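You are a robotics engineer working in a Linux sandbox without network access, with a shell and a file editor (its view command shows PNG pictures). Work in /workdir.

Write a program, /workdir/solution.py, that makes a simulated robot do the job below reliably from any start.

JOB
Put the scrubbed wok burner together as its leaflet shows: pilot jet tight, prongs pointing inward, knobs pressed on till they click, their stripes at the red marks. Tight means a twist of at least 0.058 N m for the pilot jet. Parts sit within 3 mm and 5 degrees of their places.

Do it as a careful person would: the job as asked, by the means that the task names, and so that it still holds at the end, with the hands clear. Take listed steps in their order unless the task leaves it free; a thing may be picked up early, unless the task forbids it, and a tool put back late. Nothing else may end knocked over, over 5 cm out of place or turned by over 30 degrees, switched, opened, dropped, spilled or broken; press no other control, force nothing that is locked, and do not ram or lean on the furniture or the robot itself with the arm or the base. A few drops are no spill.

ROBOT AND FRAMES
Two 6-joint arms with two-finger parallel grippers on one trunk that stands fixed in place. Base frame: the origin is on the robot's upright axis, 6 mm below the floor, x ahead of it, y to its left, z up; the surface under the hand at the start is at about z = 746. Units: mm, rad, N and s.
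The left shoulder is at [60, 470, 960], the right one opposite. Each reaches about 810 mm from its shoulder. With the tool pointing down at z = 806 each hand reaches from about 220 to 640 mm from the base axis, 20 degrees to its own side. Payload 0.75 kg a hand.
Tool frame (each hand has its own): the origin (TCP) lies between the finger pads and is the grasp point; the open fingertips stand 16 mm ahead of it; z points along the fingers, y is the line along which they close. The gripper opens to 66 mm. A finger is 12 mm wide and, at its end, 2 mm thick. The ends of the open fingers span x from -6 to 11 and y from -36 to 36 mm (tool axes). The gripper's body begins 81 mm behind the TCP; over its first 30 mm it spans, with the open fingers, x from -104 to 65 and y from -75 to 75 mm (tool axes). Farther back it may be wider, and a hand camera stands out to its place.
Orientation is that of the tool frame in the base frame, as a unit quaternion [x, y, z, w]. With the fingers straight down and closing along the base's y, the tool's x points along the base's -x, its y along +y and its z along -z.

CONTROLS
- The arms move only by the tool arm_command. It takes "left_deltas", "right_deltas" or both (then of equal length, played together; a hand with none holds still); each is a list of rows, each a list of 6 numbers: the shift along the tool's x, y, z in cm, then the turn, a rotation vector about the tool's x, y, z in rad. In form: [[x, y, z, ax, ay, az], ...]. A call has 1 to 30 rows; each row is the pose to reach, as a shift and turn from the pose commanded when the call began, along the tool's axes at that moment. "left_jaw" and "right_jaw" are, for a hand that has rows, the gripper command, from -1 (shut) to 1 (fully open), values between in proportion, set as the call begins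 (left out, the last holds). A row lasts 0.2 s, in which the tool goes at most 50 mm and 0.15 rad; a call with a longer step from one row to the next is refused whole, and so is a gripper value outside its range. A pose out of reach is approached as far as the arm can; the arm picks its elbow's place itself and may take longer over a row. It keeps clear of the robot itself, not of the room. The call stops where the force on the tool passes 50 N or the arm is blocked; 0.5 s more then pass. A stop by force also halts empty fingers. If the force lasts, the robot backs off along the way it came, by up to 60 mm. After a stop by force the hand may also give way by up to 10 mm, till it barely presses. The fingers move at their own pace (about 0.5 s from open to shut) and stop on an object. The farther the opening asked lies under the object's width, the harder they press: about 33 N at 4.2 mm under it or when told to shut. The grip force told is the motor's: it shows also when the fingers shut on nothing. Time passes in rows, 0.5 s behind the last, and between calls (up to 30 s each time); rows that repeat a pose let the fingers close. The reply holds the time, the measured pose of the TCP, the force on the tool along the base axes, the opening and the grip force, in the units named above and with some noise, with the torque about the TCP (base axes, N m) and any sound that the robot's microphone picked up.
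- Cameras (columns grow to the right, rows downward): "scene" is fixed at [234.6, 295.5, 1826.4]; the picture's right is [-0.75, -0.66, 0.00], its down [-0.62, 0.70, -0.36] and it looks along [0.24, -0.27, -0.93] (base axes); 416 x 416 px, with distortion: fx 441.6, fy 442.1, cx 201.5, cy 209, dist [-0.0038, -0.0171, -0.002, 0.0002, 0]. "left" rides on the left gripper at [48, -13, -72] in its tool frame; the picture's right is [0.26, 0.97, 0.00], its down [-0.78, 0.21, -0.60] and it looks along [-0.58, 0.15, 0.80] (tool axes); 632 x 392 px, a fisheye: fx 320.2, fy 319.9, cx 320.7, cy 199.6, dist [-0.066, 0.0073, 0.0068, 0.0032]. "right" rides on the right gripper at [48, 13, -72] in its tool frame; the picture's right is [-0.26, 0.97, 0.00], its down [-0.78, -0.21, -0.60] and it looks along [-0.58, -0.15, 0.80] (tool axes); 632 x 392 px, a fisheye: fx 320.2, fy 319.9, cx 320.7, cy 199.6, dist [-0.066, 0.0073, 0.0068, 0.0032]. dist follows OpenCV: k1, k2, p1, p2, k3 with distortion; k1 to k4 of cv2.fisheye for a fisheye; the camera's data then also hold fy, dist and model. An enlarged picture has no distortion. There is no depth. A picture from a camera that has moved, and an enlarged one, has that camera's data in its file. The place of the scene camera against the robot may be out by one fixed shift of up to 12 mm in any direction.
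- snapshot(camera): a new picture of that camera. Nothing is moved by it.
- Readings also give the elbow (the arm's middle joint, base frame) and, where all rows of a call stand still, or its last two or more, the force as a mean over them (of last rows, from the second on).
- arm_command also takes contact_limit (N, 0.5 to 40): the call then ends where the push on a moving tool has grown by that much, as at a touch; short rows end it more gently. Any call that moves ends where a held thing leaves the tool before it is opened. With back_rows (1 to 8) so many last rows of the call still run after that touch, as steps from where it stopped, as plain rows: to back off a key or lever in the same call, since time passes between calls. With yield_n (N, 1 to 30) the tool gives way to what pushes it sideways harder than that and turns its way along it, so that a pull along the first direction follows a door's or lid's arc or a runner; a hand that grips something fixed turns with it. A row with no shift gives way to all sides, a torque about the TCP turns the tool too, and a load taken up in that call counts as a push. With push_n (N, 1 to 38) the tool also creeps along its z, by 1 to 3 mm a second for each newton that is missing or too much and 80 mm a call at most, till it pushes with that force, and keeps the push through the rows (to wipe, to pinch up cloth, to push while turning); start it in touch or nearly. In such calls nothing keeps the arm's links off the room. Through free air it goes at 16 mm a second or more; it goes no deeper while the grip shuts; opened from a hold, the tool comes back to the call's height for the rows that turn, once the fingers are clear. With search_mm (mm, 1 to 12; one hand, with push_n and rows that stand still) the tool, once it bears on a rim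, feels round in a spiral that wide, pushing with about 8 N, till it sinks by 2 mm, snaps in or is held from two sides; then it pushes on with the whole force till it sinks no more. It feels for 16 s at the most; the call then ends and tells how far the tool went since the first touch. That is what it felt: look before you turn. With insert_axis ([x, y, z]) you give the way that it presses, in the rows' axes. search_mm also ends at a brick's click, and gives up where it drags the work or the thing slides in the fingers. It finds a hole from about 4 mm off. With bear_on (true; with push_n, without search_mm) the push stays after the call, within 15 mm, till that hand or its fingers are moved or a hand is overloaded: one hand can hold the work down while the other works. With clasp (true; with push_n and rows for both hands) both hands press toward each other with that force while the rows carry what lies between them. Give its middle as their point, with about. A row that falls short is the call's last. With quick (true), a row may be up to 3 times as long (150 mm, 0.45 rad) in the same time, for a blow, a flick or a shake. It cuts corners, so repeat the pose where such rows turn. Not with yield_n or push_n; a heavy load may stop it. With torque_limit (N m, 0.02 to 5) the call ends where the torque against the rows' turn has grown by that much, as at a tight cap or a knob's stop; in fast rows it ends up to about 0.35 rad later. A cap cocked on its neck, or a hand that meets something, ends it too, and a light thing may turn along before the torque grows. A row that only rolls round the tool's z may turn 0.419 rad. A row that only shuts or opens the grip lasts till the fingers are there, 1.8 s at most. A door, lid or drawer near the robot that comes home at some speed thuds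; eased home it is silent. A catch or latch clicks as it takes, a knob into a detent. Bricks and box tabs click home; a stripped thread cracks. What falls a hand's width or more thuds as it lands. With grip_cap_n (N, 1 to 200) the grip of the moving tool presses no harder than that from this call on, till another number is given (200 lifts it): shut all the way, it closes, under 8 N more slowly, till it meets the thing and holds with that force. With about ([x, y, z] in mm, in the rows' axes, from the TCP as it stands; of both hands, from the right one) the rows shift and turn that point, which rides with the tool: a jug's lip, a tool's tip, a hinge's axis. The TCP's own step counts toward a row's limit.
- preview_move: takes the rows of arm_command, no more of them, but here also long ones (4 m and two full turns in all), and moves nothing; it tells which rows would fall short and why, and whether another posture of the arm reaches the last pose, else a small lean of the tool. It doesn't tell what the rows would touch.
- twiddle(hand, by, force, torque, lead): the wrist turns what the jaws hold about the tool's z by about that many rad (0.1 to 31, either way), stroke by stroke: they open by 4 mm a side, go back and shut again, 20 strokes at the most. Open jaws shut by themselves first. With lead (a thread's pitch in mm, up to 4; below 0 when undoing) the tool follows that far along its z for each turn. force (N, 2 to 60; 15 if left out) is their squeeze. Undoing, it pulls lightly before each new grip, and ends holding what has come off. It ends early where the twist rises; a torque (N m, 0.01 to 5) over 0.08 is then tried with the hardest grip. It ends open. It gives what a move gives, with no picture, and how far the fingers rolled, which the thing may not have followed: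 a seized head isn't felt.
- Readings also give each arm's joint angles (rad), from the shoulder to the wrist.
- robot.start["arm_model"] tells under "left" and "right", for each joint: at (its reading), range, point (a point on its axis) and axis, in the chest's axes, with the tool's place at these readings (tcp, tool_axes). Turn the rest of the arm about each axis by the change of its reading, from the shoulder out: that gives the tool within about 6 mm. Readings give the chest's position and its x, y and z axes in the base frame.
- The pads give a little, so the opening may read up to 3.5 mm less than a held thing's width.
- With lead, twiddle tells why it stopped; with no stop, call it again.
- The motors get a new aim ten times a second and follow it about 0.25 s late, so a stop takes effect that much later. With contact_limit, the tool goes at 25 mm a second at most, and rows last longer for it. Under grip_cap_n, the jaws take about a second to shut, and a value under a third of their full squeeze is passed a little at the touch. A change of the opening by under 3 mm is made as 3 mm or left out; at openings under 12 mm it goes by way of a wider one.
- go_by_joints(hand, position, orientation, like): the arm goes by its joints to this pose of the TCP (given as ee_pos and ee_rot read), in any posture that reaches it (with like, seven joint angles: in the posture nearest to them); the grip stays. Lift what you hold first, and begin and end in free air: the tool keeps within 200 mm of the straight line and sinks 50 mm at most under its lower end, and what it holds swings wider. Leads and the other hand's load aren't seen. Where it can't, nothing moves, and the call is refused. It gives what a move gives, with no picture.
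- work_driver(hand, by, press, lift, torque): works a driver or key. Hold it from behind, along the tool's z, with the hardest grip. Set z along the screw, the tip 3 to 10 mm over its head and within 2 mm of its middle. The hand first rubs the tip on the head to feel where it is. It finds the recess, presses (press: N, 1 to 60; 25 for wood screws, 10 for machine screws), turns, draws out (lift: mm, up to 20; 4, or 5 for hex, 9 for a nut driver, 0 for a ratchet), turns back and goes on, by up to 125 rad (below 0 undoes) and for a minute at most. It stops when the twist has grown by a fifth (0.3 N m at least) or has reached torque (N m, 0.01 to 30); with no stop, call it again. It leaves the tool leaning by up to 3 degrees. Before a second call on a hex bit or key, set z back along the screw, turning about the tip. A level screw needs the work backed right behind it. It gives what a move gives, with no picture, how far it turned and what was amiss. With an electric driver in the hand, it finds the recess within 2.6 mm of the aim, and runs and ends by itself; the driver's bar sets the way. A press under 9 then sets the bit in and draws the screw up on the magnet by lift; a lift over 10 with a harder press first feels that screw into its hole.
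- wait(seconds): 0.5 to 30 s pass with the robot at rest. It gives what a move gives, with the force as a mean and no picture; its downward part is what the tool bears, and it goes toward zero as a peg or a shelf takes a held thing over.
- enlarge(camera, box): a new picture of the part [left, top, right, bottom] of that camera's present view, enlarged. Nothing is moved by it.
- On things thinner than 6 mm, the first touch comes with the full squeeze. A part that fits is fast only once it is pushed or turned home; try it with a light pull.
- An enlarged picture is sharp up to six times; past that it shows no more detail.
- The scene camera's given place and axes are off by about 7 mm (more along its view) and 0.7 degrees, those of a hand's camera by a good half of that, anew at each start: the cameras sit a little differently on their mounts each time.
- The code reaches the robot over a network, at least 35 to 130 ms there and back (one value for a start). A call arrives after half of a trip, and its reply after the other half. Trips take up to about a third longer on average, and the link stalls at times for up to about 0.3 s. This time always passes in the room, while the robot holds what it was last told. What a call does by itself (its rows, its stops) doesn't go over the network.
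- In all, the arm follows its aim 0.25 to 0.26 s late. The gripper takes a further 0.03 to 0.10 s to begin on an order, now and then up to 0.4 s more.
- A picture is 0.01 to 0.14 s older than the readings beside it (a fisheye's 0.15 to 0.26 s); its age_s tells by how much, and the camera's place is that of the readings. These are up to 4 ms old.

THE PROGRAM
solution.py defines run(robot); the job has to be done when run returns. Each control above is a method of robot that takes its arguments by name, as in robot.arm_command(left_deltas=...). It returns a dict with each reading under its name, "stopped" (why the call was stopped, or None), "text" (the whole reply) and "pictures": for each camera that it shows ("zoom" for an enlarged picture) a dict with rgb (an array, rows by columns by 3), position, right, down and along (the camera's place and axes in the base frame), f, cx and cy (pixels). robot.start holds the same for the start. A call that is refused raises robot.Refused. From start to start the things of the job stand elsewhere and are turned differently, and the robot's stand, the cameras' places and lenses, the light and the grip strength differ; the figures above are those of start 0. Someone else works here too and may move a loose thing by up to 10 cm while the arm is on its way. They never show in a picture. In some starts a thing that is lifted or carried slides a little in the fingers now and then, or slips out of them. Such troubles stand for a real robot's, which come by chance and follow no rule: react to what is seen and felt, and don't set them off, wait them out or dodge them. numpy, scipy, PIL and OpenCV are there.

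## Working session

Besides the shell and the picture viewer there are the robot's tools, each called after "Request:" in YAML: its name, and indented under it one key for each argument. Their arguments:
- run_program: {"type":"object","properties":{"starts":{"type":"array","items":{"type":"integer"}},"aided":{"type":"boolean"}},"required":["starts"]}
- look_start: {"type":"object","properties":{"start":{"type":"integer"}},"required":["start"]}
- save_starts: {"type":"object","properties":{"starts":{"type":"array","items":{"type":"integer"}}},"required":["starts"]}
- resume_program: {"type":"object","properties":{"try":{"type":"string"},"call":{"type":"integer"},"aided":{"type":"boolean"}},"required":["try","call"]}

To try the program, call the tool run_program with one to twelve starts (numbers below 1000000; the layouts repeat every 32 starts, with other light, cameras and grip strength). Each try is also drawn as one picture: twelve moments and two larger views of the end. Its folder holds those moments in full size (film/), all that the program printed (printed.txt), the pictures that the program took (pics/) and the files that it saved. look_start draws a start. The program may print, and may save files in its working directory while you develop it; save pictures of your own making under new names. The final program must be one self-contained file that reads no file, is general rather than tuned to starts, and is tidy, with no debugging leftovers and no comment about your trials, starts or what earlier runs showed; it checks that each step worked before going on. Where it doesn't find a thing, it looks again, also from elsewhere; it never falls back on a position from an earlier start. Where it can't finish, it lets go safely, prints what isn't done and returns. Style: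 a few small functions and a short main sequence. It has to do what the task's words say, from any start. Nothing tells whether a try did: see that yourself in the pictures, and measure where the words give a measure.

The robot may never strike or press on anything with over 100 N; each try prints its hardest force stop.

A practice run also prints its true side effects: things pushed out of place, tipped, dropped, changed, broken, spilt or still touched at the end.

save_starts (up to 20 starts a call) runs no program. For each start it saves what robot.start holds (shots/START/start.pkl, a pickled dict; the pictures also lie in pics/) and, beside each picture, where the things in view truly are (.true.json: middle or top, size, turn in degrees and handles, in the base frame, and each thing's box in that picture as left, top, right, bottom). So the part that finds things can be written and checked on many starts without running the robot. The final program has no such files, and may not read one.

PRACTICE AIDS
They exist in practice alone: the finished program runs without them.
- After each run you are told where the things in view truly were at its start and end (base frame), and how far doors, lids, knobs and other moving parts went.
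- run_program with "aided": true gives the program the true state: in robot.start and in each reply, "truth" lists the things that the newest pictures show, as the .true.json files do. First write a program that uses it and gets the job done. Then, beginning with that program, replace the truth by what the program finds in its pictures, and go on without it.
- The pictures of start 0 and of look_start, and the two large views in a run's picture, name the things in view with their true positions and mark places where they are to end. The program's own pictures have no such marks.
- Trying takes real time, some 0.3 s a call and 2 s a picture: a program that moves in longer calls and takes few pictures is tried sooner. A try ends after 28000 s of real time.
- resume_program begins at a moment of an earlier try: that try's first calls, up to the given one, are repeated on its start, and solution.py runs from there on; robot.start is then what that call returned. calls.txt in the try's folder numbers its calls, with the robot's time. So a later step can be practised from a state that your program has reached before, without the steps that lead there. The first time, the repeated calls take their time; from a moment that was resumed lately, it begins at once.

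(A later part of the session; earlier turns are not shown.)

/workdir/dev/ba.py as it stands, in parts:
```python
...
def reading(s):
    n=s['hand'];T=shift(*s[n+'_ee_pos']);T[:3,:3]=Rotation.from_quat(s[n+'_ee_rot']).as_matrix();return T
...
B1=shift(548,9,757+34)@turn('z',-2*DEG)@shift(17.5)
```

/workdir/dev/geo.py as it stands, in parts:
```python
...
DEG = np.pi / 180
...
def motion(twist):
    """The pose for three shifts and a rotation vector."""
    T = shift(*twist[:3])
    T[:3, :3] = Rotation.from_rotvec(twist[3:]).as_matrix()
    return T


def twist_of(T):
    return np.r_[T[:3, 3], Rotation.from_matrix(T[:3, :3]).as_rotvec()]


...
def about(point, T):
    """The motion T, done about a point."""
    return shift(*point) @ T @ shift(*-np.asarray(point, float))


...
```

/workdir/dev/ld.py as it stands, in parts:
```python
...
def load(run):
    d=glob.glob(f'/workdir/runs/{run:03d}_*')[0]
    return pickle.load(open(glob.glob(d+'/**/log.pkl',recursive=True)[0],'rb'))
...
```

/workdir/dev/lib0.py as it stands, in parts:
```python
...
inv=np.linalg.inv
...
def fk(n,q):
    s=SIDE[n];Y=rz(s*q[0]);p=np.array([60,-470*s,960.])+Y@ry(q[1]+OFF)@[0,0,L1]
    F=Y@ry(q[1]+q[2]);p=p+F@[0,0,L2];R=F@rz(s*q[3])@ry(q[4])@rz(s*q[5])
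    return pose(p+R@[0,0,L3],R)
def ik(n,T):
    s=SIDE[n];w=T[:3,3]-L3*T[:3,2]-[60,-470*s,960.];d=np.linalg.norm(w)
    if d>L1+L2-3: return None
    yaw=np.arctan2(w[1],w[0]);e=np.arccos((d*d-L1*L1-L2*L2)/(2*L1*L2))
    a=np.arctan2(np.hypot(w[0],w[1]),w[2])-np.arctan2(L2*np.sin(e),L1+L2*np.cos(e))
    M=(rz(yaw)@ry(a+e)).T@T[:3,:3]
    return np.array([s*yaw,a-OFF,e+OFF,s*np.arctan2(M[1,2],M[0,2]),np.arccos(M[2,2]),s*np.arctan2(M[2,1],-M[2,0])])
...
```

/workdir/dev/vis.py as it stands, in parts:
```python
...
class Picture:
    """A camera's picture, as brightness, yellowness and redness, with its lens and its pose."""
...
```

View /workdir/tmp/m.png

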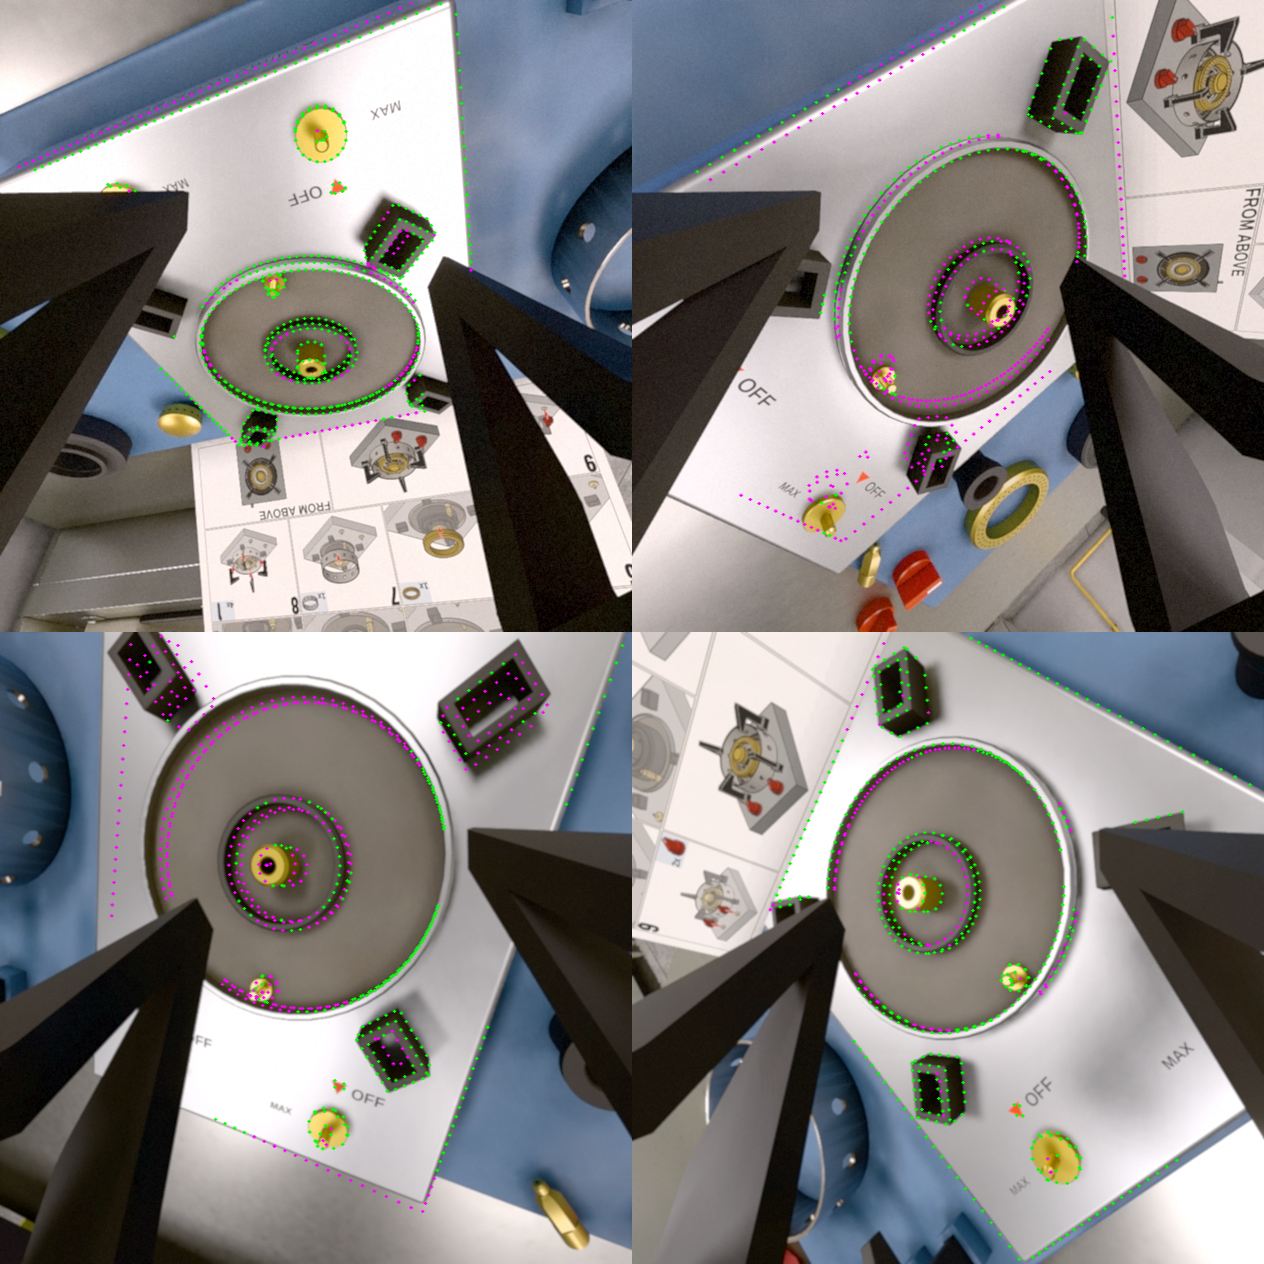

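```bash
cd /workdir/dev
cat > t3.py <<'E'
from ba import *
import lib0
from scipy.optimize import least_squares
S=[l for l in load(6) if l['tag']=='shot']
hv=pickle.load(open('hv6.pkl','rb'))
for hand in ('left','right'):
    D=[]
    for i,(C,sc) in zip(range(15,70,2),hv):
        e=S[i]
        if sc<.6 or e['hand']!=hand: continue
        T=reading(e);G=Picture(e['pic']).given;CT=inv(T)@G;Tt=C@inv(CT)
        q=lib0.ik(hand,T);D.append((q,T,C,CT))
        print(hand,q,'dp',Tt[:3,3]-T[:3,3],'rot base',twist_of(Tt@inv(T))[3:]/DEG,'tool',twist_of(inv(T)@Tt)[3:]/DEG)
    def res(x,mode):
        r=[]
        for q,T,C,CT in D:
            X=lib0.fk(hand,q+x[:6]*(mode&1))
            X=X@motion(x[6:12])
            W=about(B1[:3,3],motion(x[12:18]*[1,1,1,0,0,1]))
            X=W@X
            if mode&2: X=about(X[:3,3],motion(np.r_[0,0,0,x[18:21]]))@X
            d=twist_of(inv(X@CT)@C);r+=list(d[:3]/.5)+list(d[3:]/.003)
        return np.r_[r,x[:6]/.05,x[6:9]/5,x[9:12]/.05,x[12:15]/10,x[15:18]/.01,x[18:]/.05]
    for mode in (0,1,2,3):
        s=least_squares(res,np.zeros(21),args=(mode,));r=s.fun[:6*len(D)].reshape(-1,6)
        print(mode,'rms mm',r[:,:3].std(0)*.5,'deg',r[:,3:].std(0)*.003/DEG,'dq',s.x[:6]/DEG,'tool',s.x[6:9],s.x[9:12]/DEG,'W',s.x[12:15],s.x[17]/DEG,s.x[18:]/DEG)
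E
python3 t3.py
```

```text
left [ 0.84  0.71  1.01 -0.04  1.35  0.33] dp [  4.78  -5.16 -12.6 ] rot base [ 1.11 -3.02 -5.78] tool [-1.97 -2.13  5.94]
left [0.64 0.72 1.05 0.59 1.   1.5 ] dp [ -3.21  -0.17 -18.79] rot base [ 0.9  -5.55 -4.15] tool [ 1.33 -1.54  6.68]
left [ 0.82  0.72  1.12 -0.52  0.75 -2.1 ] dp [ -8.38 -13.96  -9.77] rot base [ 3.42 -4.23 -5.66] tool [-0.9   3.05  7.18]
left [0.7  0.62 1.27 0.39 0.56 1.85] dp [ -5.57  -3.21 -14.34] rot base [ 2.15 -5.69 -4.59] tool [1.73 0.14 7.42]
left [0.85 0.87 0.77 0.02 1.04 1.88] dp [ -2.72  -3.4  -12.93] rot base [ 1.8  -4.81 -5.24] tool [ 2.25 -1.26  6.87]
left [ 0.64  0.76  0.98  0.14  1.27 -0.66] dp [  3.36  -7.51 -12.28] rot base [ 2.03 -3.54 -5.43] tool [-2.89  1.03  6.06]
left [ 0.97  0.81  1.01 -0.88  1.13 -1.34] dp [ -5.8  -16.67  -9.11] rot base [ 3.95 -2.61 -5.53] tool [-2.9   2.8   6.07]
left [ 0.84  0.83  0.8  -0.15  1.46 -0.38] dp [  3.78  -8.63 -11.17] rot base [ 1.62 -2.5  -5.63] tool [-2.99 -0.17  5.62]
left [ 0.74  0.84  0.82  0.01  1.44 -0.41] dp [  4.78  -7.68 -13.25] rot base [ 1.07 -2.97 -5.57] tool [-2.9  -0.27  5.71]
left [ 0.83  0.97  0.65 -0.01  1.43  0.29] dp [  3.92  -5.74 -11.59] rot base [ 1.29 -2.93 -5.49] tool [-2.12 -1.73  5.74]
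left [ 0.97  1.02  0.63 -0.38  1.02  2.53] dp [ -5.3   -5.73 -11.47] rot base [ 2.76 -4.45 -5.67] tool [3.15 0.42 7.03]
left [ 0.66  0.67  1.2   0.09  1.11 -0.7 ] dp [  3.09  -8.59 -12.44] rot base [ 2.08 -3.42 -5.88] tool [-2.7   0.96  6.51]
0 rms mm [1.12 1.34 2.44] deg [1.5  1.96 1.05] dq [0. 0. 0. 0. 0. 0.] tool [-2.77  5.9  -5.59] [-1.16  0.26  7.69] W [ -2.89  -6.45 -17.57] 1.466815915499393 [0. 0. 0.]
1 rms mm [0.53 0.7  0.57] deg [0.21 0.19 0.11] dq [ 0.89  0.11 -0.22 -2.8  -1.62 -2.28] tool [-3.36  2.85 -1.06] [0.14 0.48 2.28] W [ -4.62  -1.46 -14.93] 0.12894663830680825 [0. 0. 0.]
2 rms mm [1.28 1.17 2.22] deg [0.32 0.2  0.52] dq [0. 0. 0. 0. 0. 0.] tool [-2.22  5.06 -5.08] [0.2  0.24 3.74] W [ -0.27  -7.96 -15.99] 0.5577947288377388 [ 0.98 -3.23 -2.65]
3 rms mm [0.47 0.64 0.6 ] deg [0.21 0.15 0.11] dq [ 0.79  0.1   0.11 -2.47 -1.61 -2.12] tool [-3.19  3.09 -1.27] [0.22 0.45 2.12] W [ -3.6   -2.58 -12.99] 0.13789366662199365 [ 0.1  -0.57 -0.46]
right [ 1.01  0.88  0.91 -0.78  1.17 -1.12] dp [  6.11   3.74 -15.65] rot base [ 2.35 -0.87 -2.98] tool [-0.04  0.43  3.87]
right [0.83 0.81 0.92 0.18 0.81 1.98] dp [  0.38   0.49 -20.52] rot base [ 0.31  1.43 -2.88] tool [-0.04 -0.7   3.15]
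right [0.76 0.73 1.14 0.35 0.92 0.66] dp [  3.07  -0.06 -19.27] rot base [ 0.3   1.41 -2.67] tool [-0.07  0.07  3.03]
right [ 0.68  0.43  1.72 -0.18  0.39 -1.19] dp [  4.41   6.87 -14.66] rot base [ 0.94  1.47 -2.52] tool [-0.72  0.23  2.97]
right [ 0.93  0.91  0.67 -0.25  0.98  2.77] dp [  1.03   0.44 -19.96] rot base [ 0.81  0.58 -3.18] tool [-0.67 -0.8   3.17]
right [ 1.07  0.66  1.41 -0.74  0.46  2.24] dp [  6.53  -0.78 -17.01] rot base [ 1.76  0.7  -2.53] tool [-0.28 -0.58  3.09]
right [ 0.87  0.51  1.42 -0.09  0.9   0.26] dp [  8.35   0.86 -19.59] rot base [ 0.8   0.12 -3.08] tool [ 0.27 -0.38  3.15]
right [0.66 0.9  0.78 0.43 1.   2.11] dp [ -2.74   0.83 -20.18] rot base [ 0.17  1.94 -2.82] tool [ 0.03 -0.31  3.41]
right [ 0.8   0.9   0.75  0.01  1.51 -0.  ] dp [  5.83  -1.18 -17.18] rot base [-0.34  0.15 -3.42] tool [0.06 0.33 3.42]
right [ 0.47  0.68  1.3   0.62  0.72 -2.32] dp [  0.07   9.34 -14.99] rot base [ 0.18  2.43 -2.13] tool [-0.95 -0.24  3.09]
right [ 0.86  0.73  0.98 -0.04  1.28  0.29] dp [  6.97  -1.5  -18.08] rot base [ 0.53  0.25 -3.23] tool [-0.07 -0.12  3.28]
right [ 0.78  0.64  1.14 -0.26  1.19 -0.95] dp [  4.99   2.95 -15.59] rot base [ 0.35  0.11 -3.54] tool [-0.42  0.63  3.48]
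right [0.76 0.88 0.8  0.05 0.81 2.69] dp [ -0.83   1.76 -19.78] rot base [ 0.98  1.55 -2.86] tool [-0.19 -0.43  3.37]
0 rms mm [0.58 0.81 1.11] deg [0.35 0.4  0.2 ] dq [0. 0. 0. 0. 0. 0.] tool [-3.47 -4.18  8.04] [-0.19 -0.13  2.97] W [  0.45  -0.33 -10.36] -0.34894711718443544 [0. 0. 0.]
1 rms mm [0.54 0.87 0.89] deg [0.2  0.23 0.07] dq [ 0.09 -0.16 -0.11 -0.51  0.6   1.81] tool [-3.43 -3.45  6.7 ] [-0.34 -0.13  1.81] W [  1.15   1.1  -13.46] 0.0033395252586954495 [0. 0. 0.]
2 rms mm [0.65 0.83 1.14] deg [0.27 0.29 0.16] dq [0. 0. 0. 0. 0. 0.] tool [-3.46 -4.24  8.05] [-0.39 -0.17  3.8 ] W [  0.46  -0.76 -10.47] -0.4488849080920598 [-0.53 -0.18  0.82]
3 rms mm [0.59 0.8  0.89] deg [0.21 0.2  0.07] dq [-0.11 -0.13 -0.15 -0.65  0.64  1.84] tool [-3.28 -3.74  6.49] [-0.34 -0.13  1.84] W [ -0.54   2.91 -13.44] -0.10366322996234151 [0.15 0.08 0.37]
```

```bash
cd /workdir; ls; ls dev runs; cat dev/geo.py; cat dev/vis.py
```

```text
dev
pics
runs
shots
solution.py
start0
tmp
dev:
P.json
ba.py
core.py
e1.py
e2.py
e3.py
e4.py
geo.py
hv6.pkl
ld.py
lib0.py
mk.sh
models.py
rect.py
rect2.py
t1.py
t2.py
t3.py
vis.py

runs:
002_start1
004_start2
005_start2
006_start1
007_start1
008_start1
009_start1
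010_start1
"""Assembles the wok burner: every part is found, gripped and seated by fitting its shape to the cameras' pictures."""
import itertools

import cv2
import numpy as np
from numpy.linalg import inv, norm
from scipy.spatial import cKDTree
from scipy.spatial.transform import Rotation

# ---------------------------------------------------------------- poses (4 x 4, mm)

DEG = np.pi / 180


def shift(x=0.0, y=0.0, z=0.0):
    T = np.eye(4)
    T[:3, 3] = x, y, z
    return T


def motion(twist):
    """The pose for three shifts and a rotation vector."""
    T = shift(*twist[:3])
    T[:3, :3] = Rotation.from_rotvec(twist[3:]).as_matrix()
    return T


def twist_of(T):
    return np.r_[T[:3, 3], Rotation.from_matrix(T[:3, :3]).as_rotvec()]


def turn(axis, angle):
    T, c, s = np.eye(4), np.cos(angle), np.sin(angle)
    i, j = {"x": (1, 2), "y": (2, 0), "z": (0, 1)}[axis]
    T[i, i], T[i, j], T[j, i], T[j, j] = c, -s, s, c
    return T


def apply(T, points):
    return np.asarray(points, float) @ T[:3, :3].T + T[:3, 3]


def unit(v):
    return v / np.maximum(norm(v, axis=-1, keepdims=True), 1e-9)


def about(point, T):
    """The motion T, done about a point."""
    return shift(*point) @ T @ shift(*-np.asarray(point, float))


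# ---------------------------------------------------------------- shapes

# How each material looks: brightness, yellowness, redness.
IRON, BRASS, STEEL, BOWL = (.22, 0, 0), (.7, .6, 0), (.8, 0, 0), (.42, .08, 0)
RED, WHITE, BLUE, BENCH, MIRROR = (.45, .3, .8), (.9, 0, 0), (.55, -.4, -.1), (.7, 0, 0), (.5, -.1, 0)


def lathe(profile, sides=48):
    """Rings of a body of revolution; the profile (radius, height) runs outward along its foot first."""
    a = np.arange(sides) * 2 * np.pi / sides
    return np.array([np.c_[r * np.cos(a), r * np.sin(a), np.full(sides, z)] for r, z in profile])


def boxes(*levels):
    """Rings of a stack of rectangles (x0, x1, y0, y1, z)."""
    return np.array([[(x0, y0, z), (x1, y0, z), (x1, y1, z), (x0, y1, z)] for x0, x1, y0, y1, z in levels], float)


def capped(rings, centre=None):
    """Closes both ends of a stack of rings."""
    ends = [np.tile(r.mean(0) if centre is None else [*centre, r[0, 2]], (len(r), 1)) for r in (rings[0], rings[-1])]
    return np.array([ends[0], *rings, ends[1]])


def block(x0, x1, y0, y1, z0, z1):
    return capped(boxes((x0, x1, y0, y1, z0), (x0, x1, y0, y1, z1)))


class Shape:
    """A surface of quads, made of pieces (rings, look), with its edges and a cloud of points on it."""

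    def __init__(self, *pieces):
        quads, looks, edges, sides = [], [], [], []
        for rings, look in pieces:
            ahead = np.roll(rings, -1, 1)
            q = np.stack([rings[:-1], ahead[:-1], ahead[1:], rings[1:]], 2)
            n = unit(np.cross(q[:, :, 2] - q[:, :, 0], q[:, :, 3] - q[:, :, 1]))
            none = np.zeros_like(n[:1])
            edges += [np.stack([rings, ahead], 2), np.stack([rings[:-1], rings[1:]], 2)]
            sides += [np.stack([np.r_[none, n], np.r_[n, none]], 2), np.stack([np.roll(n, 1, 1), n], 2)]
            quads.append(q.reshape(-1, 4, 3))
            looks.append(np.tile(look, (len(quads[-1]), 1)))
        self.quads, self.looks = np.concatenate(quads), np.concatenate(looks)
        self.normals = unit(np.cross(self.quads[:, 2] - self.quads[:, 0], self.quads[:, 3] - self.quads[:, 1]))
        self.edges = np.concatenate([e.reshape(-1, 2, 3) for e in edges])
        self.sides = np.concatenate([s.reshape(-1, 2, 3) for s in sides])
        self.sharp = (self.sides[:, 0] * self.sides[:, 1]).sum(1) < .9
        corners = self.quads.reshape(-1, 3)
        self.middle = (corners.min(0) + corners.max(0)) / 2
        self.radius = norm(corners - self.middle, axis=1).max()

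    def cloud(self, spacing):
        points = []
        for a, b, c, d in self.quads:
            s = np.linspace(0, 1, int(max(norm(b - a), norm(c - d)) / spacing) + 2)[:, None, None]
            t = np.linspace(0, 1, int(max(norm(d - a), norm(c - b)) / spacing) + 2)[None, :, None]
            points.append(((a + s * (b - a)) * (1 - t) + (d + s * (c - d)) * t).reshape(-1, 3))
        points = np.concatenate(points)
        return points[np.unique(np.round(points / (.8 * spacing)), axis=0, return_index=True)[1]]


def cast(eye, rays, things):
    """Distance and shaded look of what each ray meets among the things (shape, pose)."""
    depth, look = np.full(len(rays), np.inf), np.full((len(rays), 3), np.nan)
    for shape, T in things:
        origin, d = apply(inv(T), eye), rays @ T[:3, :3]
        to = shape.middle - origin
        near = np.flatnonzero((d @ to > np.sqrt(max(to @ to - shape.radius ** 2, 0))) | (norm(to) < shape.radius))
        height = ((shape.quads[:, 0] - origin) * shape.normals).sum(1)
        front = np.flatnonzero(height < -1e-6)
        if not len(near) or not len(front):
            continue
        q, d32 = shape.quads[front] - origin, d[near].astype("f4")
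        walls = np.cross(np.roll(q, -1, 1), q).astype("f4")
        inside = d32 @ walls[:, 0].T >= 0
        for k in (1, 2, 3):
            inside &= d32 @ walls[:, k].T >= 0
        ray, face = np.nonzero(inside)
        ray, face = near[ray], front[face]
        t = height[face] / np.minimum((d[ray] * shape.normals[face]).sum(1), -1e-9)
        order = np.argsort(-t)
        order = order[t[order] < depth[ray[order]]]
        ray, face = ray[order], face[order]
        depth[ray], look[ray] = t[order], shape.looks[face]
        look[ray, 0] *= .6 + .4 * np.maximum(shape.normals[face] @ T[2, :3], 0)
    return depth, look


# ---------------------------------------------------------------- pictures and fitting

class Picture:
    """A camera's picture, as brightness, yellowness and redness, with its lens and its pose."""

    def __init__(self, data, pose=None):
        self.given = shift(*data["position"])
        self.given[:3, :3] = Rotation.from_matrix(np.c_[data["right"], data["down"], data["along"]]).as_matrix()
        self.pose = self.given if pose is None else pose
        self.focus = np.array([data["f"], data.get("fy", data["f"])])
        self.centre = np.array([data["cx"], data["cy"]])
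        self.fisheye = data["dist"] if data.get("model") == "fisheye" else None
        self.rgb = data["rgb"]
        r, g, b = cv2.split(cv2.GaussianBlur(self.rgb.astype("f4") / 255, (0, 0), .8))
        top = np.maximum(np.maximum(r, g), b) + .15
        self.look = cv2.merge([np.sqrt((r + g + b) / 3 + .01), (np.minimum(r, g) - b + .3 * (r - b)) / top, (r - g) / top])
        self.size = np.array(self.rgb.shape[1::-1])

    def project(self, points):
        p = apply(inv(self.pose), points)
        if self.fisheye is None:
            return self.centre + self.focus * p[..., :2] / np.maximum(p[..., 2:], 1e-3)
        r = norm(p[..., :2], axis=-1, keepdims=True) + 1e-9
        a = np.minimum(np.arctan2(r, p[..., 2:]), 1.3)
        return self.centre + self.focus * p[..., :2] / r * a * np.polyval([*self.fisheye[::-1], 1], a * a)

    def holds(self, pixels, margin=3):
        inside = ((pixels > margin) & (pixels < self.size - 1 - margin)).all(-1)
        return inside if self.fisheye is None else inside & (norm(pixels - self.centre, axis=-1) < 305)

    def at(self, pixels):
        flat = pixels.reshape(len(pixels), -1, 2).astype("f4")
        return cv2.remap(self.look, flat, None, cv2.INTER_LINEAR, borderMode=cv2.BORDER_REPLICATE).reshape(*pixels.shape[:-1], 3)


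class Outline:
    """Points on the edges that some things should show in a picture, and the change of look across each."""

    def __init__(self, picture, things, others=(), masks=(), count=500):
        self.picture, eye = picture, picture.pose[:3, 3]
        ends = []
        for shape, T in things:
            facing = (shape.sides * (apply(inv(T), eye) - shape.edges[:, :1])).sum(2) > 0
            shown = np.where(shape.sharp, facing.any(1), facing[:, 0] != facing[:, 1])
            ends.append(apply(T, shape.edges[shown]))
        ends = np.concatenate(ends)
        a, b = ends[:, 0], ends[:, 1]
        length = norm(unit(b - eye) - unit(a - eye), axis=1) * picture.focus[0]
        length *= picture.holds(picture.project((a + b) / 2)) | (length > 40)
        marks = np.arange(1.5, length.sum(), max(3, length.sum() / (2 * count)))
        k = np.searchsorted(np.cumsum(length), marks)
        along = (np.cumsum(length)[k] - marks) / length[k]
        points, tangent = b[k] + along[:, None] * (a - b)[k], unit(b - a)[k]
        keep = picture.holds(picture.project(points))
        points, tangent = points[keep], tangent[keep]
        rays, distance = unit(points - eye), norm(points - eye, axis=1)
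        across = unit(np.cross(rays, tangent)) / picture.focus[0]
        fan = np.concatenate([rays, rays - 1.6 * across, rays + 1.6 * across])
        depth, look = cast(eye, fan, [*things, *others])
        depth, look = depth.reshape(3, -1), look.reshape(3, -1, 3)
        step = look[2] - look[1]
        keep = (depth[0] > distance - .5) & (depth[1:].max(0) > distance - 6) & ~(norm(step, axis=1) < .035)
        keep &= cast(eye, rays, masks)[0] > distance - 4
        self.points, self.step = points[keep], step[keep]
        self.normal = unit(picture.project(self.points + (across * distance[:, None])[keep]) - picture.project(self.points))
        self.weight = np.clip(np.nan_to_num(norm(self.step, axis=1), nan=.2) / .3, .3, 1)

    def response(self, pixels):
        """How well the picture changes as expected at these pixels (points x places x 2), from 0 to 1."""
        n = self.normal[:, None]
        change = self.picture.at(pixels + n) - self.picture.at(pixels - n)
        signed, size = (change * unit(np.nan_to_num(self.step))[:, None]).sum(2), norm(change, axis=2)
        return np.where(np.isnan(self.step[:, :1]), .7 * size, np.maximum(signed, 0) + .15 * size)

    def peaks(self, points, reach):
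        """Offsets along the normals and strengths of the four best edges near each point."""
        s = np.arange(-reach - 1, reach + 1.1, .5 if reach < 8 else 1)
        start = self.picture.project(points)
        line = start[:, None] + s[None, :, None] * self.normal[:, None]
        side = self.normal[:, None, ::-1] * [1.2, -1.2]
        r = (self.response(line - side) + self.response(line) + self.response(line + side)) / 3
        a, b, c = r[:, :-2], r[:, 1:-1], r[:, 2:]
        strength = np.where((b > a) & (b >= c), b, 0)
        place = s[1:-1] + (s[1] - s[0]) * np.clip((c - a) / (2 * np.maximum(2 * b - a - c, 1e-9)), -.5, .5)
        best = np.argsort(-strength, 1)[:, :4]
        strength = np.take_along_axis(strength, best, 1) / (.06 * self.weight[:, None])
        return (start * self.normal).sum(1)[:, None] + np.take_along_axis(place, best, 1), strength ** 2 / (1 + strength ** 2)

    def slide(self, reach, stride=1):
        """The shift in the picture, within reach, at which the outline fits best, and its score."""
        g = np.arange(-reach, reach + 1, stride)
        shifts = np.stack(np.meshgrid(g, g), 2).reshape(-1, 2)
        r = self.response(self.picture.project(self.points)[:, None] + shifts) / (.06 * self.weight[:, None])
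        score = self.weight @ (r * r / (1 + r * r)) / (self.weight.sum() + 3)
        return shifts[score.argmax()], score.max()


def fit(pictures, things, others=(), masks=(), pivot=None, sigma=(10, .1), reaches=(12, 5, 3), count=500):
    """The rigid motion of the things that makes their edges meet those in the pictures, its score and covariance.

    sigma gives the spread expected of the shift and of the turn about the pivot, as two or six numbers."""
    pivot = apply(things[0][1], things[0][0].middle) if pivot is None else pivot
    prior = np.diag(np.repeat(sigma, 6 // len(sigma)) ** -2.)
    x, score, info = np.zeros(6), 0., prior
    for reach in reaches:
        M = about(pivot, motion(x))
        outlines = [Outline(p, [(s, M @ T) for s, T in things], others, masks, count) for p in pictures]
        outlines = [(o, apply(inv(M), o.points), *o.peaks(o.points, reach)) for o in outlines if len(o.points) > 5]
        if not outlines:
            return M, 0., inv(prior)
        for width in np.geomspace(reach / 2, max(reach / 6, .7), 5):
            M, info, pull, met, due = about(pivot, motion(x)), prior.copy(), -prior @ x, 0, 3
            for o, points, places, strength in outlines:
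                p = apply(M, points)
                now = o.picture.project(p)
                slope = np.stack([((o.picture.project(p + .01 * e) - now) * o.normal).sum(1) * 100 for e in np.eye(3)], 1)
                J = np.c_[slope, np.cross(p - pivot - x[:3], slope)]
                gap = places - (now * o.normal).sum(1)[:, None]
                w = strength * np.exp(-gap ** 2 / (2 * width ** 2))
                w *= (o.weight / (w.sum(1) + .15) / (4 * width ** 2))[:, None]
                info += J.T @ (J * w.sum(1)[:, None])
                pull += J.T @ (w * gap).sum(1)
                met += o.weight @ (strength * np.exp(-gap ** 2 / 4.5)).max(1)
                due += o.weight.sum()
            step = np.linalg.solve(info, pull)
            x, score = np.r_[x[:3] + step[:3], twist_of(motion(step) @ motion(x))[3:]], met / due
    return about(pivot, motion(x)), score, inv(info)
```

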